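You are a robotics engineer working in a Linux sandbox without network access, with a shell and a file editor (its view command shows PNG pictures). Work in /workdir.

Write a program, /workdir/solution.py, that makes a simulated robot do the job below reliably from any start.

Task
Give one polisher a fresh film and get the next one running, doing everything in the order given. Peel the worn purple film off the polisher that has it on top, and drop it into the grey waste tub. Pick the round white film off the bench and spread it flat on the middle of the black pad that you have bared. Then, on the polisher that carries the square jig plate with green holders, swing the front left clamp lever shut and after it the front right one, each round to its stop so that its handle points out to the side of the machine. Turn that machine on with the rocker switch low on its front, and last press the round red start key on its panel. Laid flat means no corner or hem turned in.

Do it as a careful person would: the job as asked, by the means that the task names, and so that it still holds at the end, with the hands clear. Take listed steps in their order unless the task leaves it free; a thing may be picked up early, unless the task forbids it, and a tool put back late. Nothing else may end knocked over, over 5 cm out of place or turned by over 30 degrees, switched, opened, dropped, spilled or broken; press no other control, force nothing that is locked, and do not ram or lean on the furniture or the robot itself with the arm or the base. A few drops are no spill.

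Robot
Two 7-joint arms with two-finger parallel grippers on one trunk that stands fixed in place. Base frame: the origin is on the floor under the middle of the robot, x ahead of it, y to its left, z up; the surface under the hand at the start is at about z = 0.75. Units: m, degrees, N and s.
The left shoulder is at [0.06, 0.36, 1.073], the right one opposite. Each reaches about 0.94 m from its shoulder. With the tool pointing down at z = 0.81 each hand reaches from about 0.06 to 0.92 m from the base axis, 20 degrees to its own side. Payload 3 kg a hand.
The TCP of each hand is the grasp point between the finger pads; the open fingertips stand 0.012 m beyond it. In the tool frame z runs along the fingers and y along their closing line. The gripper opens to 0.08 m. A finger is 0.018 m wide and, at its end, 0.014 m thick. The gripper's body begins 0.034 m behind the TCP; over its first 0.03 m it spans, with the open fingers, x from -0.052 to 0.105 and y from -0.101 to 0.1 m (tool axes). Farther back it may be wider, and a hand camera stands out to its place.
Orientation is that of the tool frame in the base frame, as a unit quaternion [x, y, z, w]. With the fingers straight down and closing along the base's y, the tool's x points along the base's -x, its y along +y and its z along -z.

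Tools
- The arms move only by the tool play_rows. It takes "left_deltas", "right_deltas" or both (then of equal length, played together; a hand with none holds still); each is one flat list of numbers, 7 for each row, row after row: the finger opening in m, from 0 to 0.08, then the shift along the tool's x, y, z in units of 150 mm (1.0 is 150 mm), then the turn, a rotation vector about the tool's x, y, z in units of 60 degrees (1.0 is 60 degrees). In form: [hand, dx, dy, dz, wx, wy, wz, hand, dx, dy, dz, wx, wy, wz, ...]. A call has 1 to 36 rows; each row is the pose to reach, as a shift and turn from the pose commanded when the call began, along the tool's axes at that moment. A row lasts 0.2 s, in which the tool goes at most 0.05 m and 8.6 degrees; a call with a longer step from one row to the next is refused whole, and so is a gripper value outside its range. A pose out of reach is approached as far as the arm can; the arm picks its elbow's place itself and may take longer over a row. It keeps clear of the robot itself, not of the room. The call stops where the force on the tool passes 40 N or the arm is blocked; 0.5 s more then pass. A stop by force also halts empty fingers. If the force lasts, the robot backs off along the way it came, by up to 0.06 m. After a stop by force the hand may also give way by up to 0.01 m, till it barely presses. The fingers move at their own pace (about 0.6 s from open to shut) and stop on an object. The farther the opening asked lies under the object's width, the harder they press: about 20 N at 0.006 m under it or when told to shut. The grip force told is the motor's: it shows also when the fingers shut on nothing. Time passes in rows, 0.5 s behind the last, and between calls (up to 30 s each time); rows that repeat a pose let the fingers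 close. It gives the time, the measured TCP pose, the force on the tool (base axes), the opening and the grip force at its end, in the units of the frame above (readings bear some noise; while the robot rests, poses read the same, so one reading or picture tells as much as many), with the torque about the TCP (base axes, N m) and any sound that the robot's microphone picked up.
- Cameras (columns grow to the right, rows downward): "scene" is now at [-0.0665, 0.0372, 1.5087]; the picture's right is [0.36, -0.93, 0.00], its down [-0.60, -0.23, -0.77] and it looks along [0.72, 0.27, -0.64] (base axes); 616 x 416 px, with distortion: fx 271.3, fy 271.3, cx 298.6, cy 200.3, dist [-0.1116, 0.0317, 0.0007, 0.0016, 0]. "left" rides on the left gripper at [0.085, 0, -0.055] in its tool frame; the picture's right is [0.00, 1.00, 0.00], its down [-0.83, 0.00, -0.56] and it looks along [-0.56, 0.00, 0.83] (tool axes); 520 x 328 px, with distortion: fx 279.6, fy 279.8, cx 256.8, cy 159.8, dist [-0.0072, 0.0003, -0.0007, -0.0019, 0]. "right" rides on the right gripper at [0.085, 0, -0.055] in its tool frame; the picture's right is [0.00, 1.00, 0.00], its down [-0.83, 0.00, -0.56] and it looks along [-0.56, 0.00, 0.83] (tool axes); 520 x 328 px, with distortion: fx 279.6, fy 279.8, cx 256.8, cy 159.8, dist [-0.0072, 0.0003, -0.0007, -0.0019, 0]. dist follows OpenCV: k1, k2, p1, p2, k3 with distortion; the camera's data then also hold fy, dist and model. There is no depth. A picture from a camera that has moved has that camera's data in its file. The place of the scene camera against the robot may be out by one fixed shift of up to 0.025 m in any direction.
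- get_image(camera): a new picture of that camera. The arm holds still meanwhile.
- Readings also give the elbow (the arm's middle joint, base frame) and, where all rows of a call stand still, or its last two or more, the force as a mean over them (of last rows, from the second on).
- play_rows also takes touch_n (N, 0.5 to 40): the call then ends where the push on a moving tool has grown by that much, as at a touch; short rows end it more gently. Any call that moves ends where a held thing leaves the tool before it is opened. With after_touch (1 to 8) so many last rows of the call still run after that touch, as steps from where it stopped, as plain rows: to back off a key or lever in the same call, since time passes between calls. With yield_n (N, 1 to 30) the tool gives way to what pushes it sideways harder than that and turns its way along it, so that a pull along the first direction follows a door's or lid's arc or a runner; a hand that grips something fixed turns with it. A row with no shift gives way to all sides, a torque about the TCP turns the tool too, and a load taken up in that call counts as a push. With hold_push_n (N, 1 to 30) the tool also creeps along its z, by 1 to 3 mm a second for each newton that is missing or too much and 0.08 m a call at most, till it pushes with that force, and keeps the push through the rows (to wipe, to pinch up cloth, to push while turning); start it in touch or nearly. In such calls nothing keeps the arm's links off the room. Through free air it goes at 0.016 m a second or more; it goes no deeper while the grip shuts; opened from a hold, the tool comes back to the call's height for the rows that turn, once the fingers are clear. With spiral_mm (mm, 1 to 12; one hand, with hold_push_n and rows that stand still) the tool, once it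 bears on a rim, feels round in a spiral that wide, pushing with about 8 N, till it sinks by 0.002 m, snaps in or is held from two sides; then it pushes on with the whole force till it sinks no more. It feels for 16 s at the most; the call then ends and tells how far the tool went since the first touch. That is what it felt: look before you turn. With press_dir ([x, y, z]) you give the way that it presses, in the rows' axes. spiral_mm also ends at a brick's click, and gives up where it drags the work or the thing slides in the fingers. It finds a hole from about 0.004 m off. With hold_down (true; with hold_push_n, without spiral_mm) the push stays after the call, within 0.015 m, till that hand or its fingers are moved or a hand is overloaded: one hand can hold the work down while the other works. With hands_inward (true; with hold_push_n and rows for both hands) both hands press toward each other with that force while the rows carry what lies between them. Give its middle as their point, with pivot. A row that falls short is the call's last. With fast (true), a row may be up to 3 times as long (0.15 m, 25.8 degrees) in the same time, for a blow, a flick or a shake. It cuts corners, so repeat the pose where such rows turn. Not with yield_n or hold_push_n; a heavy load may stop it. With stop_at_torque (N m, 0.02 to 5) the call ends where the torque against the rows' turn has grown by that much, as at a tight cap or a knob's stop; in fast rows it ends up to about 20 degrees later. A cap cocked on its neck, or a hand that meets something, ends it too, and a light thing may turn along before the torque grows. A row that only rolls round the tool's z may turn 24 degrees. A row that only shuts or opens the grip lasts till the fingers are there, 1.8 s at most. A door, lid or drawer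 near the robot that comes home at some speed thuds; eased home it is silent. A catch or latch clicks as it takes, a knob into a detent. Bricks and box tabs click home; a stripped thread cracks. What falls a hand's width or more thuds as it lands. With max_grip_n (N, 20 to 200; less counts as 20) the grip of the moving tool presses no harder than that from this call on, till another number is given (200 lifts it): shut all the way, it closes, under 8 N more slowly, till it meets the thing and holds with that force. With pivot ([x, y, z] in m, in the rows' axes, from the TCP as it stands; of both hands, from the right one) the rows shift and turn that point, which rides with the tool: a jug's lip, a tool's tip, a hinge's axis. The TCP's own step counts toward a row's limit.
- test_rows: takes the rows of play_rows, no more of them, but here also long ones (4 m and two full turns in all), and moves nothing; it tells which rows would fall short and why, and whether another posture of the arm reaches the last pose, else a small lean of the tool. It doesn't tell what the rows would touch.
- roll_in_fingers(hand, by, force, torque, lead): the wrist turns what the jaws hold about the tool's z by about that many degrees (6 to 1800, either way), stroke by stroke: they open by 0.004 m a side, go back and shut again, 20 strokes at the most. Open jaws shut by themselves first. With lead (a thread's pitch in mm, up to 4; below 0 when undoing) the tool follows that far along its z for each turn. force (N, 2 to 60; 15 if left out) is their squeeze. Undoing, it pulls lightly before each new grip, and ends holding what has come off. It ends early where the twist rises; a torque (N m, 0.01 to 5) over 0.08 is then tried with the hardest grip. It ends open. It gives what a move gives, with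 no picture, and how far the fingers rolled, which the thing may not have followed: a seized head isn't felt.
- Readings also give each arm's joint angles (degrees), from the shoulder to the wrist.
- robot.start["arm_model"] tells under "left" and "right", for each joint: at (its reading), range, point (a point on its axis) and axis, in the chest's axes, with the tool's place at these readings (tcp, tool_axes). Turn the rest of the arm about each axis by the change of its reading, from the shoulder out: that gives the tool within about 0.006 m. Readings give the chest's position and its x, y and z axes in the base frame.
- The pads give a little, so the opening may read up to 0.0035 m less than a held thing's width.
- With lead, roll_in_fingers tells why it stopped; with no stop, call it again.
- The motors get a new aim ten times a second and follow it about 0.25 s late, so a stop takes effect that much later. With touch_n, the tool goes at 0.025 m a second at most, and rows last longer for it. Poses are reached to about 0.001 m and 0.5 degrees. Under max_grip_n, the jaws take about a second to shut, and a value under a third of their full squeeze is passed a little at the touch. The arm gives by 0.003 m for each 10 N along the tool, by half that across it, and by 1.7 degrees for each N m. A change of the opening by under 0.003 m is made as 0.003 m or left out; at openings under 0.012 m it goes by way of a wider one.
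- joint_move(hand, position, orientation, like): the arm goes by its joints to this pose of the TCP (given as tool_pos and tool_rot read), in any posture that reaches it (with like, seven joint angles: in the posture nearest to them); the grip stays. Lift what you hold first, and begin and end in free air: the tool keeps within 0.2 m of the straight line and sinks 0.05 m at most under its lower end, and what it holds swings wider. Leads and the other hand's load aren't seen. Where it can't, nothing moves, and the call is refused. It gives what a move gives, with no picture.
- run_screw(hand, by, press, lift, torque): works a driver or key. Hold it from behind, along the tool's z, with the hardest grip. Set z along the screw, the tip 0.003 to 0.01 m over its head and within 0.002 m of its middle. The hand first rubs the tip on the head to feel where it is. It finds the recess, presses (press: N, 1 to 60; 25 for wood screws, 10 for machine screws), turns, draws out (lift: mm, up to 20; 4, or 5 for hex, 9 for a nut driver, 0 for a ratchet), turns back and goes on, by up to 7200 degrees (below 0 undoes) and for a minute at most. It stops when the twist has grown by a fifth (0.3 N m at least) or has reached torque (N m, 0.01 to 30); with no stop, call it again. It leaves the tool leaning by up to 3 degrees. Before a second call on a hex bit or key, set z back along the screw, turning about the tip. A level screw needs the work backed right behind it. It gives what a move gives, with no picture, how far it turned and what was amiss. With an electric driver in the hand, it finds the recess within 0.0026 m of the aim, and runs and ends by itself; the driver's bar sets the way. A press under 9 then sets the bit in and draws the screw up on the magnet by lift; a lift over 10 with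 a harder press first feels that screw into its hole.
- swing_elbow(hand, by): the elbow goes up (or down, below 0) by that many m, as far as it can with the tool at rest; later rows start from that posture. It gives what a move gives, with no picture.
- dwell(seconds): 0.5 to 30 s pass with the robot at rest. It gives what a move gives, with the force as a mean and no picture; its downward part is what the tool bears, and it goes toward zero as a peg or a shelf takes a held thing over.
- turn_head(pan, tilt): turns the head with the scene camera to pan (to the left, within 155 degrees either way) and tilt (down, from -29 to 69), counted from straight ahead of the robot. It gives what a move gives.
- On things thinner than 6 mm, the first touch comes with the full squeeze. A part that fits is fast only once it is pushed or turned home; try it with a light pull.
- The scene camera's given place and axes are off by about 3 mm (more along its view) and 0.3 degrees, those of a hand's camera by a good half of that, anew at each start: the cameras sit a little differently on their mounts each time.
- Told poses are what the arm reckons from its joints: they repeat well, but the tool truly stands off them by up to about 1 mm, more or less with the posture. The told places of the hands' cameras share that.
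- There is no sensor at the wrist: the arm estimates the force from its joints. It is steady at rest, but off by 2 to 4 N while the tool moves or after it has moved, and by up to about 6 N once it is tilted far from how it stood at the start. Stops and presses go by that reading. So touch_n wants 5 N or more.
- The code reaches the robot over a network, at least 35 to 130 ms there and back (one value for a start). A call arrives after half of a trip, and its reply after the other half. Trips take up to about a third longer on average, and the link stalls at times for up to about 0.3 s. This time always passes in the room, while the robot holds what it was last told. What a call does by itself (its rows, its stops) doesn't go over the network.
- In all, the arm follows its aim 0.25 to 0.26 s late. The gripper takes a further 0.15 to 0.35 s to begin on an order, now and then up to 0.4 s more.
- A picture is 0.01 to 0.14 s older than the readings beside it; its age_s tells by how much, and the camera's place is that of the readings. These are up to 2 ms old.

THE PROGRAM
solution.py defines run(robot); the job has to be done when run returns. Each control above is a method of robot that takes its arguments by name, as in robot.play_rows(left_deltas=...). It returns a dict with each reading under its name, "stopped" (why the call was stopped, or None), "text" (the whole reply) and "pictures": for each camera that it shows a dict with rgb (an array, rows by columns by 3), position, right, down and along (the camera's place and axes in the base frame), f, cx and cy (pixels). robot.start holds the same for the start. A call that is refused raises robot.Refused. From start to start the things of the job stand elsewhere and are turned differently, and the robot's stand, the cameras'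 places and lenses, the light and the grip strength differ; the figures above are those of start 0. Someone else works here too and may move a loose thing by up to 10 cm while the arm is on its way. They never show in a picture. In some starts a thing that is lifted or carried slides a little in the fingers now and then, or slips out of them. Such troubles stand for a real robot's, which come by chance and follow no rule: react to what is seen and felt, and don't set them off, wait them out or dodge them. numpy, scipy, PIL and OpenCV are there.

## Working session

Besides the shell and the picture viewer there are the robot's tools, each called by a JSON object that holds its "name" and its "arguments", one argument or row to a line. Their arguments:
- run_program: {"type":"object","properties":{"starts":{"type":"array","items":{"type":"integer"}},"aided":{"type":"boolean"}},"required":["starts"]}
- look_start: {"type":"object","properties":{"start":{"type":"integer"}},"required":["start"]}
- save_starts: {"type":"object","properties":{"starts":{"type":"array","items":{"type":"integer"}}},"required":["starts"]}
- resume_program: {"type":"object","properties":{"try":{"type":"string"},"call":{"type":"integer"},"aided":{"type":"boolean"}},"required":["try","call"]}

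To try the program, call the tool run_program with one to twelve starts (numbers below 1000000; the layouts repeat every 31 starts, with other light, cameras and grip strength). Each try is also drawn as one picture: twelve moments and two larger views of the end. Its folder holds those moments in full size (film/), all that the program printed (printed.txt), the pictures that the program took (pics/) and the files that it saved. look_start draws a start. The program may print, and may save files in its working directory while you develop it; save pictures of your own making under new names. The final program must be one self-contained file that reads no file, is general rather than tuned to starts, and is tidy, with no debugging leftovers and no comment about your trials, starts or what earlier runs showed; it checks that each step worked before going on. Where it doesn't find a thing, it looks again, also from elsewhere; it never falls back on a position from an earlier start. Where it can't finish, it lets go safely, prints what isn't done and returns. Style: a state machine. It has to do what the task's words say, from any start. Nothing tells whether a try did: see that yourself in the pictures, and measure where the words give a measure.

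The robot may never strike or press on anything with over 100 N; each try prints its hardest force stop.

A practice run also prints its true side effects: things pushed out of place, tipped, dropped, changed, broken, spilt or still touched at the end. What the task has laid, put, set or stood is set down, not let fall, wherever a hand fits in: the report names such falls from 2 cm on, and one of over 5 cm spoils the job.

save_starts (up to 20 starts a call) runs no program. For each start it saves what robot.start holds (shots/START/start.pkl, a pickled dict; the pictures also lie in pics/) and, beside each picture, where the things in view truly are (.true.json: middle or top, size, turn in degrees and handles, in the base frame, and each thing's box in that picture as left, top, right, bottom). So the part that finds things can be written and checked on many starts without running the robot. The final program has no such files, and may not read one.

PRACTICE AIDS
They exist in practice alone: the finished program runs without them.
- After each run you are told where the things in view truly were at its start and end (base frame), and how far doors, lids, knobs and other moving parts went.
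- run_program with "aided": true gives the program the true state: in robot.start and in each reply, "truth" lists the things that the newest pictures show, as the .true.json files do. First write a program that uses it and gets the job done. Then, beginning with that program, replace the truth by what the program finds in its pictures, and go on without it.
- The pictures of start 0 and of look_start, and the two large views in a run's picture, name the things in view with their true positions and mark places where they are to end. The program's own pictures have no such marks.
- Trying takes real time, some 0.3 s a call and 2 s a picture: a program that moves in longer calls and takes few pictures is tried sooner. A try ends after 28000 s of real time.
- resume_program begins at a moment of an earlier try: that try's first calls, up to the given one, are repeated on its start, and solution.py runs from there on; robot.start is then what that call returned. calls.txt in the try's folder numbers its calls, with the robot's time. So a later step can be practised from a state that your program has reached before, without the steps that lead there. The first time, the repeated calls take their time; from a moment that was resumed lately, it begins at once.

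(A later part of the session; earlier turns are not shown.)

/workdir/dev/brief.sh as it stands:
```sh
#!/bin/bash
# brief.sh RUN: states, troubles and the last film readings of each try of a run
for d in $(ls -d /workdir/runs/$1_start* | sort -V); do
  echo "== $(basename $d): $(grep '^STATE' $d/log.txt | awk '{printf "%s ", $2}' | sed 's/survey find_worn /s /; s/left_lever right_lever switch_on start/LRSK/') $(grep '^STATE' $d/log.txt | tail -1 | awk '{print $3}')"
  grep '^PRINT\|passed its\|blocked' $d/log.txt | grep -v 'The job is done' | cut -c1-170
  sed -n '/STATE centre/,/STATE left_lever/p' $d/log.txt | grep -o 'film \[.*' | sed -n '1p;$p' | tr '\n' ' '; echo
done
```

```bash
cd /workdir; dev/brief.sh 033; sed -n '/STATE find_fresh/,$p' runs/033_start95/log.txt | cut -c1-230 | head -150
```

```text
== 033_start95: s peel find_tub dump find_fresh pick find_fresh pick find_fresh pick lay centre find_fresh pick lay centre find_fresh pick find_fresh pick find_fresh pick find_fresh pick  t=203
PRINT Could not pick the white film up: there is no room for the hand near the film.
PRINT Could not pick the white film up: there is no room for the hand near the film.
PRINT Could not pick the white film up: there is no room for the hand near the film.
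PRINT Could not pick the white film up: there is no room for the hand near the film.
PRINT Not done: find the white film; pick the white film up; lay the white film on the pad; spread the white film on the middle of the pad; shut the front left lever; shu
film [0.337, 0.35, 0.763] top 0.785 c [-1, -13, -2, 16] o 0.93 film [0.605, 0.411, 1.032] top 1.061 c [-6, -14, 1, 19] o 0.88 
== 033_start98: s peel find_tub dump find_fresh pick lay centre LRSK  t=144
film [0.659, 0.418, 1.019] top 1.020 c [0, 0, 0, 0] o 1.00 film [0.659, 0.418, 1.019] top 1.020 c [0, 0, 0, 0] o 1.00 
== 033_start99: s peel find_tub dump find_fresh pick lay centre centre LRSK  t=159
film [0.768, 0.42, 1.019] top 1.021 c [2, 0, 0, 0] o 1.00 film [0.761, 0.419, 1.019] top 1.021 c [2, 0, 0, 0] o 1.00 
== 033_start104: s peel find_tub dump find_fresh pick find_fresh pick lay centre centre LRSK  t=180
film [0.711, 0.415, 1.019] top 1.019 c [0, 0, 0, 0] o 1.00 film [0.713, 0.418, 1.019] top 1.019 c [0, 0, 0, 0] o 1.00 
== 033_start105: s peel find_tub dump find_fresh pick lay centre LRSK  t=139
film [0.814, 0.421, 1.019] top 1.019 c [0, 0, 0, 0] o 1.00 film [0.814, 0.421, 1.019] top 1.019 c [0, 0, 0, 0] o 1.00 
== 033_start106: s peel find_tub dump find_fresh pick find_fresh pick lay centre centre LRSK  t=172
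film [0.707, 0.47, 1.019] top 1.020 c [1, 0, 0, 0] o 1.00 film [0.711, 0.47, 1.019] top 1.020 c [1, 0, 0, 0] o 1.00 
== 033_start113: s peel find_tub dump find_fresh pick find_fresh pick lay centre LRSK  t=162
film [0.711, 0.369, 1.019] top 1.019 c [0, 0, 0, 0] o 1.00 film [0.711, 0.369, 1.019] top 1.019 c [0, 0, 0, 0] o 1.00 
== 033_start115: s peel find_tub find_worn peel find_tub find_worn peel find_tub dump find_tub dump find_tub dump find_tub dump find_tub dump find_tub dump  t=99
PRINT Could not drop the purple film into the tub: there is no room for the hand over the tub.
PRINT Could not drop the purple film into the tub: there is no room for the hand over the tub.
PRINT Could not drop the purple film into the tub: there is no room for the hand over the tub.
PRINT Could not drop the purple film into the tub: there is no room for the hand over the tub.
PRINT Could not drop the purple film into the tub: there is no room for the hand over the tub.
PRINT Could not drop the purple film into the tub: there is no room for the hand over the tub.
PRINT Not done: find the tub; drop the purple film into the tub; find the white film; pick the white film up; lay the white film on the pad; spread the white film on the 

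STATE find_fresh t=39
   26 l n5  [0.3735, 0.3392, 1.0795] F [-0.8, 1.3, -0.5] g 0.08 q [3, -28, 0, 143, 1, 85, 2]    film [0.34, 0.4, 0.75] top 0.750 c [0, 0, 0, 0] o 1.00
   27 image left
  FIT FILM [0.339  0.4014 0.75   0.    ] match 0.63 err [-1.   1.4]
STATE pick t=42
   28 l n6  [0.3399, 0.4016, 0.9006] F [0.1, 0.7, 2.4] g 0.08 q [-2, -22, -7, 169, -4, 43, -5]    film [0.34, 0.4, 0.75] top 0.750 c [0, 0, 0, 0] o 1.00
   29 l n7  [0.3388, 0.4022, 0.8] F [-1.3, 0.8, -0.3] g 0.08 q [-85, -40, 102, 166, 86, 39, -64]    film [0.34, 0.4, 0.75] top 0.750 c [0, 0, 0, 0] o 1.00
   30 image left
  FIT FILM [0.3407 0.4009 0.75   0.    ] match 0.96 err [0.7 0.9]
   31 l n2  [0.3415, 0.4008, 0.7831] F [1.5, 0.9, 0.9] g 0.08 q [-90, -41, 109, 164, 91, 38, -67]    film [0.34, 0.4, 0.75] top 0.750 c [0, 0, 0, 0] o 1.00
   32 swing_elbow -0.17009999999999992 q [-76, -76, 107, 165, 103, 71, -62] [0.0649, 0.0379, 1.1259] 
   33 l n2  [0.3397, 0.401, 0.7733] F [0.1, -1.5, 1.3] g 0.08 q [-77, -75, 109, 165, 105, 71, -63]    film [0.34, 0.4, 0.75] top 0.750 c [0, 0, 0, 0] o 1.00
   34 l n6  [0.3412, 0.401, 0.7633] F [0.0, 0.2, 1.4] g 0.08 q [-79, -76, 111, 164, 107, 70, -64]    film [0.34, 0.4, 0.75] top 0.750 c [0, 0, 0, 0] o 1.00
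   35 l n3  [0.3413, 0.4013, 0.7632] F [-0.6, 0.2, 3.6] g 0.0678 q [-79, -76, 111, 164, 107, 70, -64]    film [0.34, 0.402, 0.755] top 0.772 c [-5, -3, -5, 9] o 0.96
   36 l n3  [0.3416, 0.402, 0.7634] F [-0.4, 0.5, 3.3] g 0.0549 q [-79, -76, 111, 164, 107, 70, -64]    film [0.34, 0.4, 0.758] top 0.782 c [-6, -7, -5, 7] o 0.90
   37 l n1  [0.3418, 0.4014, 0.7653] F [0.0, 0.4, 0.0] g 0.0449 q [-79, -75, 111, 164, 107, 70, -64]    film [0.34, 0.384, 0.753] top 0.762 c [1, -2, 1, 8] o 1.00
   38 l n1  [0.3416, 0.4012, 0.7683] F [-0.3, -0.4, 2.4] g 0.0298 q [-78, -75, 110, 164, 106, 70, -63]    film [0.34, 0.384, 0.753] top 0.762 c [1, -2, 1, 8] o 1.00
   39 l n3  [0.341, 0.4014, 0.79] F [-0.6, 0.7, 0.8] g 0.0298 q [-76, -75, 105, 166, 102, 72, -62]    film [0.34, 0.384, 0.753] top 0.762 c [1, -2, 1, 8] o 1.00
   40 image left
  FIT FILM [0.3419 0.3846 0.75   0.    ] match 0.69 err [1.9 0.6]
   41 l n1  [0.341, 0.4014, 0.7899] F [-0.7, 1.0, 1.1] g 0.0569 q [-76, -75, 105, 166, 102, 72, -62]    film [0.34, 0.384, 0.753] top 0.762 c [1, -2, 1, 8] o 1.00
   42 l n1  [0.341, 0.4014, 0.7899] F [-0.9, 0.9, 1.3] g 0.08 q [-76, -75, 105, 166, 102, 72, -62]    film [0.34, 0.384, 0.753] top 0.762 c [1, -2, 1, 8] o 1.00
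STATE find_fresh t=64
   43 swing_elbow 0.2712999999999999 q [-138, -9, 146, 169, 58, 5, -50] [0.178, 0.3158, 1.3741] 
   44 l n5  [0.3743, 0.4012, 0.9306] F [-0.2, 1.1, 0.5] g 0.08 q [-63, -47, 64, 163, 51, 58, -44]    film [0.34, 0.384, 0.753] top 0.762 c [1, -2, 1, 8] o 1.00
   45 l n6  [0.3754, 0.3389, 1.0791] F [-0.2, -0.2, 1.4] g 0.08 q [-62, -52, 53, 141, 29, 96, -31]    film [0.34, 0.384, 0.753] top 0.762 c [1, -2, 1, 8] o 1.00
   46 image left
  FIT FILM [0.3396 0.3861 0.75   0.    ] match 0.95 err [-0.4  2.1]
STATE pick t=71
   47 l n6  [0.3381, 0.386, 0.9008] F [1.4, 0.7, 1.3] g 0.08 q [-62, -47, 68, 165, 49, 62, -41]    film [0.34, 0.384, 0.753] top 0.762 c [1, -2, 1, 8] o 1.00
   48 l n7  [0.3397, 0.3861, 0.7999] F [-0.5, -0.3, 0.5] g 0.08 q [-86, -27, 105, 167, 80, 26, -59]    film [0.34, 0.384, 0.753] top 0.762 c [1, -2, 1, 8] o 1.00
   49 image left
  FIT FILM [0.3421 0.385  0.75   0.    ] match 0.71 err [2.1 1. ]
   50 l n2  [0.3425, 0.3858, 0.7828] F [-1.2, 1.2, -0.2] g 0.08 q [-94, -30, 114, 165, 87, 27, -64]    film [0.34, 0.384, 0.753] top 0.762 c [1, -2, 1, 8] o 1.00
   51 swing_elbow -0.20719999999999983 q [-73, -77, 107, 166, 104, 73, -59] [0.0452, 0.037, 1.118] 
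   52 l n2  [0.3423, 0.385, 0.7733] F [1.7, 1.2, -1.0] g 0.08 q [-74, -77, 109, 165, 105, 72, -60]    film [0.34, 0.384, 0.753] top 0.762 c [1, -2, 1, 8] o 1.00
   53 l n6  [0.3422, 0.3849, 0.7633] F [-0.9, 1.2, 7.5] g 0.08 q [-75, -77, 111, 164, 107, 71, -60]    film [0.34, 0.384, 0.752] top 0.764 c [-2, -2, 3, 9] o 1.00
   54 l n3  [0.3423, 0.3849, 0.7634] F [-0.3, 3.0, 3.2] g 0.0668 q [-75, -77, 111, 164, 107, 71, -60]    film [0.34, 0.382, 0.755] top 0.771 c [-4, -5, -5, -1] o 1.00
   55 l n3  [0.3422, 0.3854, 0.7633] F [-0.5, 1.2, 2.8] g 0.0537 q [-75, -77, 111, 164, 108, 71, -60]    film [0.339, 0.373, 0.753] top 0.764 c [-1, -3, -1, 7] o 1.00
   56 l n1  [0.3423, 0.3847, 0.7649] F [0.4, 0.8, -0.4] g 0.0437 q [-75, -76, 111, 164, 107, 71, -60]    film [0.339, 0.366, 0.753] top 0.765 c [1, -2, 2, 10] o 1.00
   57 l n1  [0.3423, 0.3848, 0.7678] F [-0.5, 3.1, -1.2] g 0.0297 q [-74, -76, 110, 165, 107, 71, -60]    film [0.339, 0.366, 0.753] top 0.765 c [1, -2, 2, 10] o 1.00
   58 l n3  [0.3421, 0.385, 0.7902] F [-0.2, 0.3, -0.6] g 0.0297 q [-72, -76, 106, 166, 102, 73, -59]    film [0.339, 0.366, 0.753] top 0.765 c [1, -2, 2, 10] o 1.00
   59 image left
  FIT FILM [0.342  0.3664 0.75   0.    ] match 0.66 err [3.  0.4]
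   60 l n1  [0.3418, 0.3851, 0.7902] F [-0.3, -0.2, -0.4] g 0.0567 q [-72, -76, 106, 166, 102, 73, -59]    film [0.339, 0.366, 0.753] top 0.765 c [1, -2, 2, 10] o 1.00
   61 l n1  [0.3418, 0.3851, 0.7902] F [-0.3, -0.3, -0.6] g 0.0796 q [-72, -76, 106, 166, 102, 73, -59]    film [0.339, 0.366, 0.753] top 0.765 c [1, -2, 2, 10] o 1.00
STATE find_fresh t=91
   62 swing_elbow 0.2768999999999999 q [-134, -8, 146, 169, 59, 5, -47] [0.175, 0.3092, 1.375] 
   63 l n5  [0.3749, 0.3838, 0.9305] F [0.9, -0.4, 0.1] g 0.0796 q [-60, -47, 63, 163, 50, 59, -41]    film [0.339, 0.366, 0.753] top 0.765 c [1, -2, 2, 10] o 1.00
   64 l n5  [0.3753, 0.3393, 1.0795] F [-0.8, 1.4, 2.0] g 0.0796 q [-61, -51, 52, 141, 28, 96, -30]    film [0.339, 0.366, 0.753] top 0.765 c [1, -2, 2, 10] o 1.00
   65 image left
  FIT FILM [0.3394 0.3674 0.75   0.    ] match 0.95 err [0.4 1.4]
STATE pick t=98
   66 l n6  [0.3397, 0.3662, 0.8995] F [1.2, 0.9, 0.9] g 0.0796 q [-59, -46, 68, 165, 49, 62, -38]    film [0.339, 0.366, 0.753] top 0.765 c [1, -2, 2, 10] o 1.00
   67 l n6  [0.3392, 0.3682, 0.8003] F [0.3, 0.0, 1.9] g 0.0796 q [-82, -28, 104, 167, 80, 27, -55]    film [0.339, 0.366, 0.753] top 0.765 c [1, -2, 2, 10] o 1.00
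   68 image left
  FIT FILM [0.3416 0.3668 0.75   0.    ] match 0.68 err [2.6 0.8]
   69 l n2  [0.3417, 0.3666, 0.7826] F [-0.8, 1.3, -0.1] g 0.0796 q [-90, -30, 113, 165, 87, 27, -60]    film [0.339, 0.366, 0.753] top 0.765 c [1, -2, 2, 10] o 1.00
   70 swing_elbow -0.20699999999999985 q [-69, -77, 107, 166, 104, 73, -55] [0.022, 0.039, 1.1189] 
   71 l n2  [0.3414, 0.3668, 0.7731] F [-1.5, 1.7, 1.7] g 0.0796 q [-70, -77, 109, 165, 105, 72, -56]    film [0.339, 0.366, 0.753] top 0.765 c [1, -2, 2, 10] o 1.00
   72 l n6  [0.342, 0.3669, 0.7634] F [0.0, 0.5, 6.6] g 0.0796 q [-71, -77, 111, 164, 107, 71, -56]    film [0.339, 0.366, 0.753] top 0.764 c [-1, -2, 0, 9] o 1.00
   73 l n3  [0.3419, 0.3669, 0.7634] F [0.8, -1.2, 6.6] g 0.0796 q [-71, -77, 111, 164, 107, 71, -56]    film [0.339, 0.366, 0.753] top 0.764 c [-1, -2, 0, 9] o 1.00
   74 l n3  [0.3421, 0.3676, 0.7634] F [1.0, -1.1, 5.3] g 0.0679 q [-71, -77, 111, 165, 108, 71, -56]    film [0.34, 0.367, 0.756] top 0.774 c [-5, -4, -6, 2] o 0.98
   75 l n3  [0.3423, 0.3676, 0.7635] F [1.1, 0.0, 6.4] g 0.0556 q [-71, -77, 112, 165, 108, 71, -56]    film [0.339, 0.364, 0.759] top 0.782 c [-6, 8, 6, 1] o 0.83
   76 l n1  [0.3421, 0.3667, 0.765] F [-0.7, 2.4, 2.5] g 0.0444 q [-71, -76, 111, 165, 108, 71, -56]    film [0.339, 0.361, 0.76] top 0.788 c [-5, -2, 4, 2] o 0.76
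   77 l n1  [0.3413, 0.3668, 0.7675] F [-2.1, 1.3, 1.3] g 0.029 q [-70, -77, 111, 165, 107, 72, -56]    film [0.339, 0.359, 0.763] top 0.802 c [20, -12, 16, -9] o 0.56
   78 l n3  [0.3417, 0.3672, 0.789] F [0.4, 0.0, -0.2] g 0.0286 q [-68, -76, 106, 167, 103, 73, -55]    film [0.337, 0.35, 0.763] top 0.785 c [-1, -13, -2, 16] o 0.92
   79 image left
  FIT FILM [0.3424 0.3456 0.75   0.    ] match 0.48 err [ 5.4 -4.4]
STATE lay t=116
   80 swing_elbow 0.2769999999999999 q [-126, -9, 142, 169, 63, 6, -46] [0.1708, 0.2937, 1.3733] 
   81 l n7  [0.3749, 0.3671, 0.9299] F [-1.4, 0.3, -0.7] g 0.0286 q [-55, -44, 61, 164, 48, 57, -36]    film [0.337, 0.35, 0.763] top 0.785 c [-1, -13, -2, 16] o 0.93
   82 l n10 [0.3749, 0.4194, 1.135] F [-0.3, 0.6, 0.6] g 0.0286 q [-59, -55, 36, 145, 27, 86, -40]    film [0.337, 0.35, 0.763] top 0.785 c [-1, -13, -2, 16] o 0.93
   83 l n11 [0.6121, 0.4212, 1.1357] F [-0.9, 2.0, 0.2] g 0.0286 q [-95, -13, 83, 109, 13, 72, -16]    film [0.337, 0.35, 0.763] top 0.785 c [-1, -13, -2, 16] o 0.93
   84 l n8  [0.6119, 0.4199, 1.0565] F [-0.2, 0.0, 1.3] g 0.0286 q [-106, -14, 96, 117, 16, 61, -17]    film [0.337, 0.35, 0.763] top 0.785 c [-1, -13, -2, 16] o 0.93
   85 l n1  [0.6118, 0.4199, 1.0566] F [-0.5, -0.1, 1.1] g 0.0567 q [-106, -14, 96, 117, 16, 61, -17]    film [0.337, 0.35, 0.763] top 0.785 c [-1, -13, -2, 16] o 0.93
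   86 l n1  [0.6118, 0.4199, 1.0566] F [-0.1, 0.1, 1.3] g 0.0796 q [-106, -14, 96, 117, 16, 61, -17]    film [0.337, 0.35, 0.763] top 0.785 c [-1, -13, -2, 16] o 0.93
STATE centre t=132
   87 l n3  [0.6121, 0.4198, 1.1348] F [1.3, 0.7, 0.7] g 0.0796 q [-94, -11, 83, 110, 12, 71, -14]    film [0.337, 0.35, 0.763] top 0.785 c [-1, -13, -2, 16] o 0.93
   88 l n2  [0.5795, 0.422, 1.1445] F [-0.6, -1.2, 0.2] g 0.0796 q [-82, -19, 67, 114, 19, 74, -21]    film [0.337, 0.35, 0.763] top 0.785 c [-1, -13, -2, 16] o 0.93
   89 image left
  FIT FILM [0.5745 0.4743 1.019  0.    ] match 0.26 
STATE find_fresh t=134
   90 l n7  [0.3748, 0.4229, 1.1341] F [0.7, 1.3, -0.3] g 0.0796 q [-59, -54, 35, 145, 27, 85, -40]    film [0.337, 0.35, 0.763] top 0.785 c [-1, -13, -2, 16] o 0.93
   91 l n4  [0.3747, 0.3394, 1.0802] F [0.1, 1.0, -1.3] g 0.0796 q [-58, -49, 50, 141, 27, 94, -28]    film [0.337, 0.35, 0.763] top 0.785 c [-1, -13, -2, 16] o 0.93
   92 image left
  FIT FILM [0.3733 0.4218 0.75   0.    ] match 0.52 err [36.3 71.8]
   93 l n5  [0.3746, 0.4995, 1.0788] F [-0.2, 1.4, 2.0] g 0.0796 q [-73, -36, 46, 139, 13, 84, -40]    film [0.337, 0.35, 0.763] top 0.785 c [-1, -13, -2, 16] o 0.93
   94 image left
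  FIT FILM [0.3348 0.3418 0.75   0.    ] match 0.62 err [-2.2 -8.2]
STATE pick t=139
   95 l n8  [0.335, 0.3423, 0.9004] F [-0.6, 0.4, 0.9] g 0.0796 q [-50, -42, 64, 166, 44, 59, -28]    film [0.337, 0.35, 0.763] top 0.785 c [-1, -13, -2, 16] o 0.93
   96 l n7  [0.335, 0.3415, 0.8003] F [-0.1, 0.5, 1.7] g 0.0796 q [-85, -15, 109, 169, 71, 14, -45]    film [0.337, 0.35, 0.763] top 0.785 c [-1, -13, -2, 16] o 0.93
   97 image left
  FIT FILM [0.3445 0.3516 0.75   0.    ] match 0.43 err [7.5 1.6]
   98 l n3  [0.3442, 0.3513, 0.7823] F [0.3, 1.1, 0.3] g 0.0796 q [-99, -21, 123, 165, 82, 18, -56]    film [0.337, 0.35, 0.763] top 0.785 c [-1, -13, -2, 16] o 0.93
   99 swing_elbow -0.23099999999999987 q [-66, -76, 107, 166, 104, 73, -53] [0.0091, 0.0408, 1.121] 
  100 l n2  [0.3445, 0.3521, 0.7734] F [-1.1, 1.8, 1.6] g 0.0796 q [-68, -76, 109, 165, 105, 72, -53]    film [0.337, 0.35, 0.763] top 0.788 c [-4, -13, -1, 18] o 0.92
  101 l n6  [0.3445, 0.3519, 0.7633] F [-0.2, 0.4, 5.6] g 0.0796 q [-69, -76, 111, 164, 107, 71, -54]    film [0.336, 0.349, 0.76] top 0.783 c [-5, -5, 6, 8] o 0.92
  102 l n3  [0.3448, 0.3522, 0.7634] F [0.1, 0.8, 6.1] g 0.0668 q [-69, -76, 111, 164, 107, 71, -54]    film [0.337, 0.351, 0.761] top 0.782 c [-5, -8, 5, 3] o 0.80
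  103 l n3  [0.3448, 0.352, 0.7634] F [0.4, 1.7, 7.2] g 0.0556 q [-69, -76, 111, 164, 107, 71, -54]    film [0.337, 0.352, 0.764] top 0.792 c [-7, -9, 2, 0] o 0.65
  104 l n1  [0.3449, 0.3518, 0.7652] F [0.4, 2.0, -0.3] g 0.0445 q [-68, -77, 111, 164, 107, 72, -53]    film [0.338, 0.352, 0.766] top 0.786 c [-4, -12, -2, -4] o 0.66
  105 l n1  [0.3441, 0.3519, 0.7673] F [1.1, -1.8, -0.2] g 0.0288 q [-68, -77, 110, 164, 107, 72, -53]    film [0.339, 0.346, 0.765] top 0.788 c [3, -15, -5, 4] o 0.62
  106 l n3  [0.3445, 0.3519, 0.7897] F [0.9, -0.5, -0.2] g 0.0288 q [-66, -76, 105, 166, 102, 73, -52]    film [0.34, 0.347, 0.786] top 0.810 c [4, -21, -10, 3] o 0.58
  107 image left
  FIT FILM [0.3368 0.3262 0.75   0.    ] match 0.09 err [ -3.2 -20.8]
STATE lay t=157
  108 swing_elbow 0.274 q [-118, -10, 137, 168, 64, 8, -44] [0.1659, 0.281, 1.3721] 
  109 l n7  [0.3739, 0.3524, 0.9305] F [-1.1, 0.5, -1.7] g 0.0288 q [-52, -45, 61, 164, 48, 57, -34]    film [0.369, 0.347, 0.926] top 0.951 c [6, -18, -16, 3] o 0.60
  110 l n10 [0.3746, 0.4192, 1.1345] F [0.3, 0.3, 1.1] g 0.0288 q [-58, -54, 35, 145, 27, 85, -39]    film [0.37, 0.415, 1.129] top 1.154 c [6, -18, -15, 4] o 0.60
  111 l n11 [0.6125, 0.4201, 1.1353] F [1.3, -0.2, 2.7] g 0.0288 q [-92, -7, 83, 109, 8, 71, -12]    film [0.609, 0.415, 1.13] top 1.154 c [4, -20, -15, 6] o 0.58
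  112 l n8  [0.6115, 0.42, 1.0563] F [-0.6, 0.3, 1.3] g 0.0288 q [-108, -12, 98, 117, 13, 61, -15]    film [0.608, 0.415, 1.051] top 1.075 c [4, -21, -15, 6] o 0.60
  113 l n1  [0.6114, 0.4202, 1.0563] F [-0.9, -0.2, 1.3] g 0.0569 q [-108, -12, 98, 117, 13, 61, -15]    film [0.605, 0.411, 1.032] top 1.061 c [-6, -14, 1, 19] o 0.88
  114 l n1  [0.6114, 0.4202, 1.0563] F [-1.1, 0.3, 1.3] g 0.0798 q [-108, -12, 98, 117, 13, 61, -15]    film [0.605, 0.411, 1.032] top 1.061 c [-6, -14, 1, 19] o 0.88
STATE centre t=172
  115 l n3  [0.6118, 0.4204, 1.1359] F [-0.7, 0.9, 0.3] g 0.0798 q [-91, -8, 81, 110, 9, 71, -13]    film [0.605, 0.411, 1.032] top 1.061 c [-6, -14, 1, 19] o 0.88
  116 l n2  [0.5797, 0.422, 1.1433] F [-2.1, 1.3, 0.8] g 0.0798 q [-80, -18, 66, 114, 17, 73, -20]    film [0.605, 0.411, 1.032] top 1.061 c [-6, -14, 1, 19] o 0.88
  117 image left
  FIT FILM [0.6487 0.4027 1.019  0.    ] match 0.38 err [43.7 -8.3]
STATE find_fresh t=175
  118 l n7  [0.3749, 0.4221, 1.1352] F [-0.5, 1.7, 0.8] g 0.0798 q [-58, -54, 35, 145, 27, 85, -39]    film [0.605, 0.411, 1.032] top 1.061 c [-6, -14, 1, 19] o 0.88
  119 l n4  [0.3741, 0.3395, 1.0796] F [0.3, 1.6, 0.6] g 0.0798 q [-57, -48, 50, 141, 26, 94, -27]    film [0.605, 0.411, 1.032] top 1.061 c [-6, -14, 1, 19] o 0.88
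  120 image left
  FIT FILM [0.3061 0.061  0.75   0.    ] match 0.54 err [ -3.9 -26. ]
  121 l n5  [0.3749, 0.4999, 1.0799] F [-0.8, 2.9, 0.5] g 0.0798 q [-72, -36, 45, 139, 13, 84, -39]    film [0.605, 0.411, 1.032] top 1.061 c [-6, -14, 1, 19] o 0.88
  122 image left
  FIT FILM [0.3129 0.2225 0.75   0.    ] match 0.41 err [  2.9 135.5]
  123 l n10 [0.3748, 0.1686, 1.0802] F [-0.5, 1.2, -0.1] g 0.0798 q [-49, -51, 60, 133, 40, 101, -10]    film [0.31, 0.087, 0.772] top 0.793 c [5, 1, -18, -14] o 0.96
  124 image left
  FIT FILM [0.3056 0.0791 0.75   0.    ] match 0.78 err [-4.4 -7.9]
STATE pick t=183
PRINT Could not pick the white film up: there is no room for the hand near the film.
STATE find_fresh t=183
  125 l n6  [0.3741, 0.3396, 1.08] F [1.1, -0.4, -1.0] g 0.0798 q [-57, -48, 50, 141, 26, 94, -27]    film [0.605, 0.411, 1.032] top 1.061 c [-6, -14, 1, 19] o 0.88
  126 image left
  FIT FILM [0.3059 0.0607 0.75   0.    ] match 0.54 err [ -4.1 -26.3]
  127 l n5  [0.3743, 0.4996, 1.0808] F [-0.8, 1.9, 1.3] g 0.0798 q [-72, -36, 45, 139, 13, 84, -39]    film [0.605, 0.411, 1.032] top 1.061 c [-6, -14, 1, 19] o 0.88
  128 image left
  FIT FILM [0.3134 0.222  0.75   0.    ] match 0.42 err [  3.4 135. ]
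  129 l n10 [0.3725, 0.1683, 1.0801] F [-0.3, 2.2, 0.0] g 0.0798 q [-49, -52, 60, 133, 40, 101, -10]    film [0.31, 0.087, 0.772] top 0.793 c [5, 1, -18, -14] o 0.96
  130 image left
  FIT FILM [0.3051 0.0804 0.75   0.    ] match 0.82 err [-4.9 -6.6]
STATE pick t=189
PRINT Could not pick the white film up: there is no room for the hand near the film.
STATE find_fresh t=189
  131 l n6  [0.3752, 0.3407, 1.0788] F [2.0, 2.4, 0.2] g 0.0798 q [-58, -48, 50, 141, 26, 94, -28]    film [0.605, 0.411, 1.032] top 1.061 c [-6, -14, 1, 19] o 0.88
  132 image left
  FIT FILM [0.3067 0.0632 0.75   0.    ] match 0.52 err [ -3.3 -23.8]
  133 l n5  [0.3756, 0.4986, 1.0801] F [0.9, 1.2, -0.5] g 0.0798 q [-72, -36, 45, 139, 13, 84, -39]    film [0.605, 0.411, 1.032] top 1.061 c [-6, -14, 1, 19] o 0.88
  134 image left
```

View /workdir/runs/033_start95/film.png

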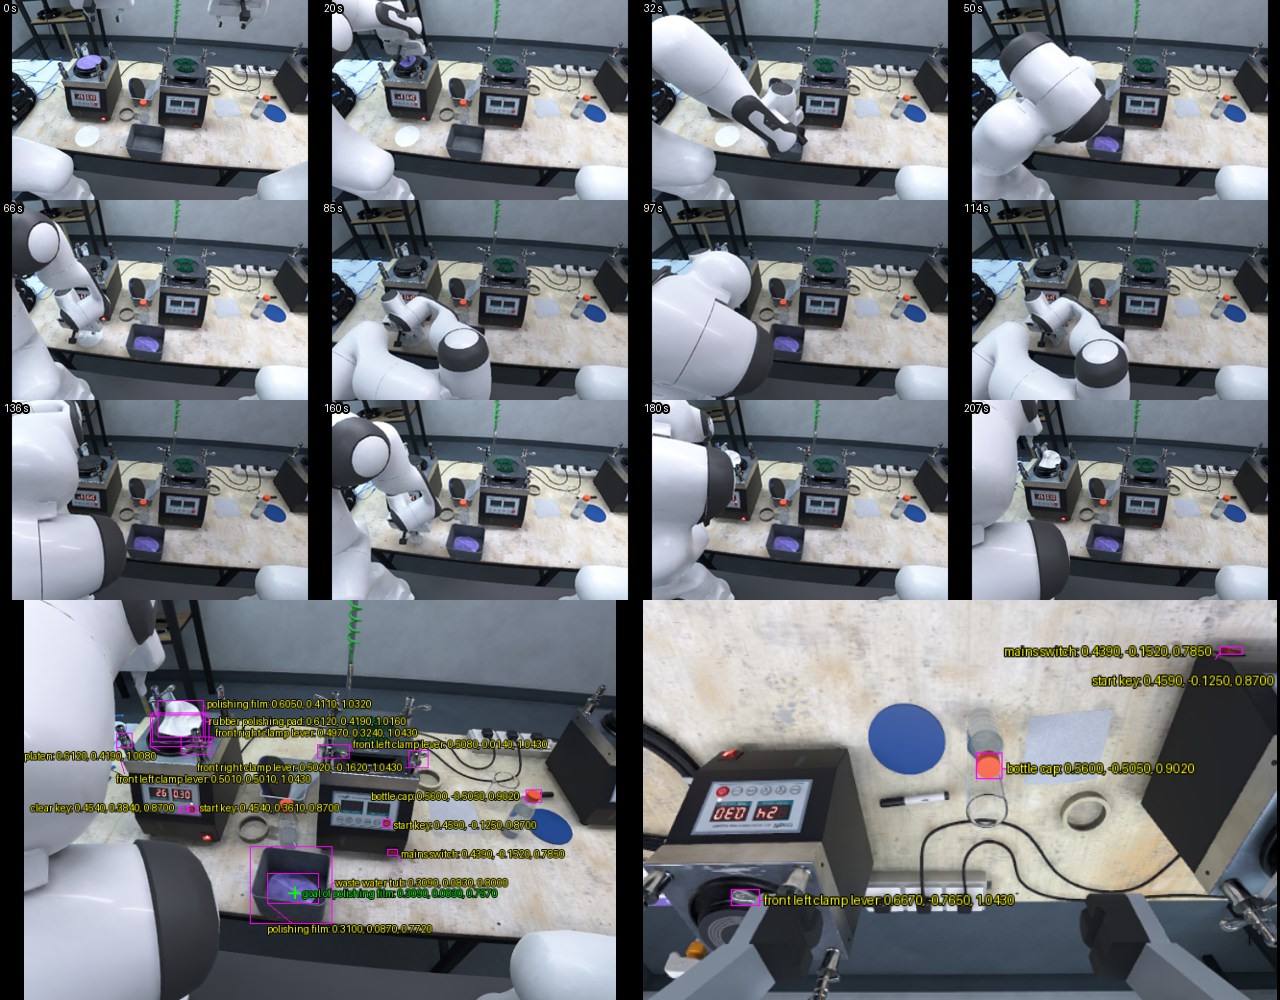

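```bash
cd /workdir; ls dev; grep -il 'iron\|flatten\|smooth' dev/* src_v*/* 2>/dev/null; for f in dev/x[0-9]*.py dev/e*.py; do [ -f $f ] && echo "$f: $(wc -l < $f) $(head -c 300 $f | tr '\n' ' ')"; done 2>/dev/null | cut -c1-260; ls runs | sed 's/_start.*//' | uniq -c | tr '\n' ' '
```

```text
brief.sh
build.sh
cam.py
e1.py
e10.py
e11.py
e12.py
e2.py
e3.py
e4.py
e5.py
e6.py
e7.py
e8.py
e9.py
kin.py
lib0.py
lib1.py
log.py
m1.png
m2.png
mk.py
mont.py
summ.py
t1.py
t10.py
t2.py
t20.py
t21.py
t22.py
t23.py
t24.py
t25.py
t26.py
t3.py
t30.py
t31.py
t4.py
t5.py
t6.py
t7.py
t8.py
t9.py
truth.py
vis.py
x1.py
x10.py
x11.py
x2.py
x3.py
x4.py
x5.py
x6.py
x7.py
x8.py
x9.py
xlib.py
xs.py
dev/x1.py: 33 def brief(job, near):     c = [t for t in TR['now'] if t['name'] == 'polishing film']     t = min(c, key=lambda t: np.linalg.norm(np.array(t['centre']) - near)); oc = np.array(t['own_corners'])     return 'top%3.0f c%s' % ((t['top_z'] - near[2]) 
dev/x10.py: 7 def run(robot):     trials(robot, {      'B': plan(0.001, (0, 68), (0, 56), (3, 45), (3, 30)),      'C': plan(0.001, (0, 57), (3, 30)),      'E': plan(0.001, (0, 65), (3, 48), (2, 30)),      'F': plan(0.0002, (0, 68), (0, 56), (0, 46), (3, 30)), 
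dev/x11.py: 21 def run(robot):     spy, job, a = setup(robot)     home = job.film.copy(); job.come_down(home); a.look(); rng = np.random.default_rng(int(abs(spy.start['left_tool_pos'][1]) * 1e4) + int(home[0] * 1e6))     a.move(home + 0.033 * UP); a.swing_elbo
dev/x2.py: 24 def run(robot):     spy = Spy(robot); spy.verbose = False; job = Job(spy); job.survey(); r = job.right; a = job.left     a.move(to_base(job.first, vec(LANE_X, 0.05, 1.2)), DOWN)     job.second = job.measure_polisher(r, job.second, 1.08, 0); S = j
dev/x3.py: 7 _s = Job.start def start(self):     r = _s(self)     for n in range(3):         self.view_panel(); rep = self.robot.dwell(seconds=1); L('X text', rep['text'][-150:].replace('\n', ' | '))     return r Job.start = start 
dev/x4.py: 23 def run(robot):     spy = Spy(robot); spy.verbose = False; job = Job(spy); job.survey(); job.find_worn(); a = job.left     def film():         return np.array(max((t for t in TR['now'] if t['name'] == 'polishing film'), key=lambda t: t['centre'][
dev/x5.py: 27 def run(robot):     spy = Spy(robot); spy.verbose = False; job = Job(spy); job.survey(); job.find_tub(); job.find_fresh(); a = job.left     c = job.film     def st(tag): L('X', tag, [int(q) for q in spy.last['left_joint angles']], spy.last['left_
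dev/x6.py: 33 def run(robot):     spy = Spy(robot); spy.verbose = False; job = Job(spy); job.survey(); job.find_tub(); job.find_fresh(); a = job.left     c = job.film     def st(tag): L('X', tag, [int(q) for q in spy.last['left_joint angles']], spy.last['left_
dev/x7.py: 20 def run(robot):     spy = Spy(robot); spy.verbose = False; job = Job(spy); job.survey(); a = job.left     def st(tag): L('X', tag, [int(q) for q in spy.last['left_joint angles']], spy.last['left_elbow'], a.position, 'lean %.1f' % np.degrees(np.ar
dev/x8.py: 19 def run(robot):     spy = Spy(robot); spy.verbose = False; job = Job(spy); job.survey(); job.find_tub(); job.find_fresh(); a = job.left     sid = {(0.49, 0.4): 0, (0.49, 0.45): 1, (0.54, 0.4): 2, (0.44, 0.45): 3}[tuple(round(v, 2) for v in job.fi
dev/x9.py: 20 def run(robot):     spy = Spy(robot); spy.verbose = False; job = Job(spy); job.survey(); job.find_tub(); job.find_fresh(); a = job.left     def T():         return min((t for t in TR['now'] if t['name'] == 'polishing film'), key=lambda t: np.lina
dev/e1.py: 13 def run(robot):     b = Bot(robot)     print(type(robot.start['truth']), str(robot.start['truth'])[:600])     seat = V(0.762, 0.419, 1.019); jig = V(0.761, -0.073, 1.029)     p, R = look_pose(seat, 0.25, pitch=34); rep = b.move('left', p, R); pri
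dev/e10.py: 37 def run(robot):     b = Bot(robot); sid=start_id(robot)     F,shuts,out={12:(5,(0.072,0.064,0.056,0.048),0),0:(10,(0.07,0.06,0.052),0),4:(10,(0.07,0.06,0.048),0),5:(8,(0.07,0.06,0.05),1),2:(8,(0.07,0.06,0.05),1),22:(8,(0.07,0.06,0.05),1)}[sid]  
dev/e11.py: 18 def brief(b,near):     t=film(b,near); oc=np.array(t['own_corners'])     return 'top %2.0f c %s open %.2f'%((t['top_z']-0.75)*1e3, ((oc[:,2]-0.75)*1e3).round().astype(int), t['lies_open']), V(*t['centre']) def run(robot):     b = Bot(robot); sid
dev/e12.py: 64 def brief(b,near,z0=0.75):     t=film(b,near); oc=np.array(t['own_corners']); c=V(*t['centre'])     return 'd %s top %2.0f c %s o %.2f'%(((c-near)[:2]*1e3).round().astype(int),(t['top_z']-z0)*1e3, ((oc[:,2]-z0)*1e3).round().astype(int), t['lies_
dev/e2.py: 25 def films(b, tag):     for t in b.things('polishing film'):         print('   ', tag, {k: t[k] for k in t if k not in ('name','box','corners')}) def run(robot):     b = Bot(robot)     seat = V(0.762, 0.419, 1.019)     # right hand as side camera 
dev/e3.py: 30 def films(b, tag, near):     for t in b.things('polishing film'):         if np.linalg.norm(V(*t['centre'])[:2]-near[:2])<0.15:             print('   ', tag, t['centre'], 'top', t['top_z'], t['own_corners'], t['lies_open']) def pinch(b, c, off, g
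dev/e4.py: 10 def films(b, tag):     for t in b.things('polishing film'):         print('   ', tag, t['centre'], 'top', t['top_z'], t['own_corners'], t['lies_open']) def run(robot):     b = Bot(robot)     seat = V(0.762, 0.419, 1.019); w = V(0.49,0.4,0.75)    
dev/e5.py: 28 def film(b, near):     return min(b.things('polishing film'), key=lambda t: np.linalg.norm(V(*t['centre'])-near)) def films(b, tag, near):     t = film(b, near)     print('   ', tag, t['centre'], 'top', t['top_z'], t['own_corners'], t['lies_open'
dev/e6.py: 26 def film(b, near):     return min(b.things('polishing film'), key=lambda t: np.linalg.norm(V(*t['centre'])-near)) def films(b, tag, near):     t = film(b, near)     print('   ', tag, t['centre'], 'top', t['top_z'], [c[2] for c in t['own_corners']
dev/e7.py: 27 def film(b, near):     return min(b.things('polishing film'), key=lambda t: np.linalg.norm(V(*t['centre'])-near)) def films(b, tag, near):     t = film(b, near)     print('   ', tag, t['centre'], 'top', t['top_z'], [c[2] for c in t['own_corners']
dev/e8.py: 32 def film(b, near):     return min(b.things('polishing film'), key=lambda t: np.linalg.norm(V(*t['centre'])-near)) def films(b, tag, near):     t = film(b, near); oc=np.array(t['own_corners'])     print('   ', tag, t['centre'], 'top', t['top_z'], 
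dev/e9.py: 45 def quat(R): return [float(x) for x in Rot.from_matrix(R).as_quat()] def jm(b,h,p,R,like):     return b.note(b.r.joint_move(hand=h, position=[float(x) for x in p], orientation=quat(R), like=[float(x) for x in like])) def near(b,name,p):     c=b.t
      1 003       1 004       1 005       1 006       6 007       1 008       1 009       1 010       1 011       3 012       4 013       4 014       4 015       2 016       3 017       4 018       3 019       2 020       1 021       1 022       2 023       3 024       2 025       1 026       4 027       4 028       4 029       6 030       6 031       5 032       8 033 
```

```bash
cd /workdir; sed -n '/STATE peel/,$p' runs/033_start115/log.txt | cut -c1-230 | head -64
```

```text
STATE peel t=10
    8 l n4  [0.5591, 0.4703, 1.069] F [0.4, 0.6, -0.2] g 0.0799 q [1, -6, -13, 125, -1, 60, -11]    film [0.562, 0.469, 1.019] top 1.019 c [0, 0, 0, 0] o 1.00
    9 l n4  [0.5596, 0.4694, 1.0418] F [1.3, 0.0, 0.8] g 0.0799 q [1, -4, -13, 128, -1, 56, -11]    film [0.562, 0.469, 1.019] top 1.019 c [0, 0, 0, 0] o 1.00
   10 l n6  [0.5598, 0.4695, 1.032] F [-2.1, -0.3, 9.6] g 0.0799 q [1, -3, -13, 128, -1, 54, -11]    film [0.562, 0.469, 1.019] top 1.019 c [0, 0, 0, 0] o 1.00
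   11 l n1  [0.5594, 0.4695, 1.0321] F [-0.2, -0.2, 0.5] g 0.0409 q [1, -3, -13, 129, -1, 54, -11]  STOP stopped in row 1 (left hand): the held thing left the tool; the comman  film [0.562, 0.469, 1.019] top 1.019 c [0, 0, 0, 0] o
   12 l n1  [0.5598, 0.4697, 1.0322] F [-1.2, 1.0, 0.4] g 0.0 q [1, -3, -13, 128, -1, 54, -11]    film [0.562, 0.469, 1.019] top 1.019 c [0, 0, 0, 0] o 1.00
   13 l n5  [0.5596, 0.4698, 1.0669] F [-0.8, 0.4, 0.0] g 0.0 q [1, -6, -13, 126, -1, 59, -11]    film [0.562, 0.469, 1.019] top 1.019 c [0, 0, 0, 0] o 1.00
STATE find_tub t=21
   14 l n3  [0.5596, 0.4695, 1.1353] F [-0.3, 0.7, -0.1] g 0.0 q [1, -8, -12, 118, -2, 69, -10]    film [0.562, 0.469, 1.019] top 1.019 c [0, 0, 0, 0] o 1.00
   15 l n7  [0.323, 0.4714, 1.1343] F [-0.1, 0.2, -0.6] g 0.0 q [-5, -45, -13, 146, -8, 87, -13]    film [0.562, 0.469, 1.019] top 1.019 c [0, 0, 0, 0] o 1.00
   16 l n5  [0.3214, 0.3197, 1.1207] F [-0.5, 1.5, -0.2] g 0.0 q [2, -40, 3, 145, 3, 94, 4]    film [0.562, 0.469, 1.019] top 1.019 c [0, 0, 0, 0] o 1.00
   17 image left
  FIT TUB [ 0.2624  0.1853  0.85   76.2137] match 0.95 err [-2.6  1.3] yaw 0.2
STATE find_worn t=26
   18 l n8  [0.3234, 0.4707, 1.1349] F [0.0, 0.8, -0.4] g 0.0 q [-5, -44, -13, 146, -7, 87, -13]    film [0.562, 0.469, 1.019] top 1.019 c [0, 0, 0, 0] o 1.00
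   19 l n11 [0.5591, 0.4697, 1.1353] F [-0.8, 0.0, 0.5] g 0.0 q [0, -8, -11, 119, -1, 69, -11]    film [0.562, 0.469, 1.019] top 1.019 c [0, 0, 0, 0] o 1.00
   20 l n8  [0.5588, 0.4706, 1.057] F [-0.9, 0.4, 0.0] g 0.0 q [0, -5, -12, 127, -1, 58, -11]    film [0.562, 0.469, 1.019] top 1.019 c [0, 0, 0, 0] o 1.00
   21 l n1  [0.5588, 0.4706, 1.0571] F [-1.0, 0.3, 0.1] g 0.057 q [0, -5, -12, 127, -1, 58, -11]    film [0.562, 0.469, 1.019] top 1.019 c [0, 0, 0, 0] o 1.00
   22 l n1  [0.5588, 0.4706, 1.0571] F [-1.0, 0.3, 0.0] g 0.0799 q [0, -5, -12, 127, -1, 58, -11]    film [0.562, 0.469, 1.019] top 1.019 c [0, 0, 0, 0] o 1.00
   23 l n3  [0.5588, 0.4701, 1.1354] F [-0.6, -0.6, 0.1] g 0.0799 q [0, -8, -11, 118, -2, 69, -10]    film [0.562, 0.469, 1.019] top 1.019 c [0, 0, 0, 0] o 1.00
   24 l n2  [0.528, 0.4729, 1.1439] F [-1.5, -1.1, -0.3] g 0.0799 q [0, -14, -11, 123, -2, 70, -11]    film [0.562, 0.469, 1.019] top 1.019 c [0, 0, 0, 0] o 1.00
   25 image left
STATE peel t=39
   26 l n4  [0.559, 0.4699, 1.0687] F [-0.8, 1.0, -1.3] g 0.0799 q [0, -6, -11, 125, -1, 60, -11]    film [0.562, 0.469, 1.019] top 1.019 c [0, 0, 0, 0] o 1.00
   27 l n4  [0.5593, 0.47, 1.042] F [-0.5, -0.5, 0.1] g 0.0799 q [0, -4, -11, 128, 0, 56, -11]    film [0.562, 0.469, 1.019] top 1.019 c [0, 0, 0, 0] o 1.00
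   28 l n6  [0.5603, 0.4704, 1.0321] F [-0.5, -0.7, 8.8] g 0.0799 q [0, -3, -11, 128, 0, 54, -11]    film [0.563, 0.47, 1.019] top 1.019 c [0, 0, 0, 0] o 1.00
   29 l n1  [0.5603, 0.4699, 1.0322] F [-0.7, 0.0, 2.1] g 0.0396 q [0, -3, -11, 128, 0, 54, -11]  STOP stopped in row 1 (left hand): the held thing left the tool; the comman  film [0.563, 0.469, 1.019] top 1.019 c [0, 0, 0, 0] o 1
   30 l n1  [0.5603, 0.47, 1.0323] F [-0.8, -0.3, 0.8] g 0.0 q [0, -3, -11, 128, 0, 54, -11]    film [0.563, 0.469, 1.019] top 1.019 c [0, 0, 0, 0] o 1.00
   31 l n5  [0.5604, 0.47, 1.0671] F [-1.1, 1.3, 0.1] g 0.0 q [0, -5, -11, 126, -1, 59, -11]    film [0.563, 0.469, 1.019] top 1.019 c [0, 0, 0, 0] o 1.00
STATE find_tub t=49
   32 l n3  [0.5599, 0.4696, 1.1347] F [0.1, 0.2, 0.6] g 0.0 q [0, -8, -11, 118, -1, 69, -11]    film [0.563, 0.469, 1.019] top 1.019 c [0, 0, 0, 0] o 1.00
   33 l n7  [0.3234, 0.4712, 1.1352] F [-1.2, 0.7, -0.6] g 0.0 q [-6, -44, -12, 146, -7, 87, -14]    film [0.563, 0.469, 1.019] top 1.019 c [0, 0, 0, 0] o 1.00
   34 l n5  [0.3218, 0.315, 1.1195] F [-1.6, 1.3, 0.7] g 0.0 q [1, -40, 4, 145, 4, 94, 4]    film [0.563, 0.469, 1.019] top 1.019 c [0, 0, 0, 0] o 1.00
   35 image left
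  FIT TUB [ 0.2623  0.1854  0.85   76.1843] match 0.95 err [-2.7  1.4] yaw 0.2
STATE find_worn t=54
   36 l n8  [0.3237, 0.4714, 1.1358] F [0.3, 0.0, -1.5] g 0.0 q [-6, -44, -12, 146, -7, 87, -14]    film [0.563, 0.469, 1.019] top 1.019 c [0, 0, 0, 0] o 1.00
   37 l n11 [0.5585, 0.469, 1.1349] F [-0.8, -0.4, 0.6] g 0.0 q [-1, -8, -10, 119, -1, 69, -10]    film [0.563, 0.469, 1.019] top 1.019 c [0, 0, 0, 0] o 1.00
   38 l n8  [0.5595, 0.4701, 1.0574] F [-0.8, 0.5, -0.3] g 0.0 q [-1, -5, -10, 126, -1, 58, -11]    film [0.563, 0.469, 1.019] top 1.019 c [0, 0, 0, 0] o 1.00
   39 l n1  [0.5595, 0.4701, 1.0572] F [-0.8, 0.5, -0.3] g 0.0568 q [-1, -5, -10, 126, -1, 58, -11]    film [0.563, 0.469, 1.019] top 1.019 c [0, 0, 0, 0] o 1.00
   40 l n1  [0.5595, 0.4701, 1.0572] F [-0.8, 0.5, -0.3] g 0.0799 q [-1, -5, -10, 126, -1, 58, -11]    film [0.563, 0.469, 1.019] top 1.019 c [0, 0, 0, 0] o 1.00
   41 l n3  [0.559, 0.4703, 1.1353] F [-1.3, 0.9, -0.1] g 0.0799 q [-1, -8, -10, 119, -1, 69, -11]    film [0.563, 0.469, 1.019] top 1.019 c [0, 0, 0, 0] o 1.00
   42 l n2  [0.5271, 0.473, 1.144] F [0.1, 1.1, 1.6] g 0.0799 q [-2, -14, -10, 123, -2, 70, -11]    film [0.563, 0.469, 1.019] top 1.019 c [0, 0, 0, 0] o 1.00
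   43 image left
STATE peel t=67
   44 l n4  [0.5604, 0.4697, 1.0686] F [1.1, 0.2, -0.1] g 0.0799 q [-1, -5, -10, 125, -1, 60, -11]    film [0.563, 0.469, 1.019] top 1.019 c [0, 0, 0, 0] o 1.00
   45 l n4  [0.56, 0.4704, 1.0424] F [-1.1, -1.8, 1.5] g 0.0799 q [-1, -4, -10, 127, -1, 56, -11]    film [0.563, 0.469, 1.019] top 1.019 c [0, 0, 0, 0] o 1.00
   46 l n6  [0.5604, 0.4693, 1.0321] F [-0.6, 1.4, 9.5] g 0.0797 q [-1, -3, -10, 128, 0, 54, -11]    film [0.564, 0.469, 1.02] top 1.021 c [-1, -1, -1, -1] o 1.00
   47 l n1  [0.561, 0.4693, 1.0324] F [-1.2, -2.0, 3.1] g 0.0384 q [-1, -3, -10, 128, 0, 54, -11]  STOP stopped in row 1 (left hand): the held thing left the tool; the comman  film [0.564, 0.469, 1.026] top 1.041 c [-6, -6, -7, -7
   48 l n1  [0.5609, 0.4697, 1.0336] F [-0.4, -2.4, 3.0] g 0.0018 q [-1, -3, -10, 128, -1, 54, -11]    film [0.564, 0.47, 1.029] top 1.052 c [-6, -9, -10, -10] o 0.52
   49 l n5  [0.5605, 0.4699, 1.0675] F [-0.7, -0.4, 0.2] g 0.0018 q [-1, -5, -10, 126, -1, 59, -11]    film [0.563, 0.469, 1.058] top 1.085 c [-21, -17, -15, -14] o 0.31
STATE find_tub t=82
   50 l n3  [0.5606, 0.4692, 1.1345] F [0.3, 1.0, 0.0] g 0.0018 q [-1, -8, -10, 118, -1, 69, -11]    film [0.564, 0.468, 1.125] top 1.152 c [-21, -16, -16, -14] o 0.32
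   51 l n7  [0.3234, 0.47, 1.1345] F [-0.3, 0.0, 0.4] g 0.0018 q [-7, -44, -11, 146, -6, 87, -14]    film [0.325, 0.469, 1.125] top 1.155 c [-14, -9, -22, -22] o 0.32
   52 l n5  [0.323, 0.3152, 1.119] F [-0.8, 0.0, 0.5] g 0.0018 q [0, -39, 5, 145, 4, 94, 3]    film [0.322, 0.314, 1.109] top 1.151 c [-4, -1, -30, -28] o 0.31
   53 image left
  FIT TUB [ 0.2622  0.1853  0.85   76.3014] match 0.92 err [-2.8  1.3] yaw 0.3
STATE dump t=86
PRINT Could not drop the purple film into the tub: there is no room for the hand over the tub.
STATE find_tub t=86
   54 l n2  [0.3229, 0.3155, 1.1205] F [-0.4, 1.6, -1.2] g 0.0018 q [0, -40, 5, 145, 4, 94, 3]    film [0.322, 0.315, 1.111] top 1.151 c [-5, -2, -30, -28] o 0.32
   55 image left
  FIT TUB [ 0.2623  0.185   0.85   76.1318] match 0.94 err [-2.7  1. ] yaw 0.1
STATE dump t=89
```

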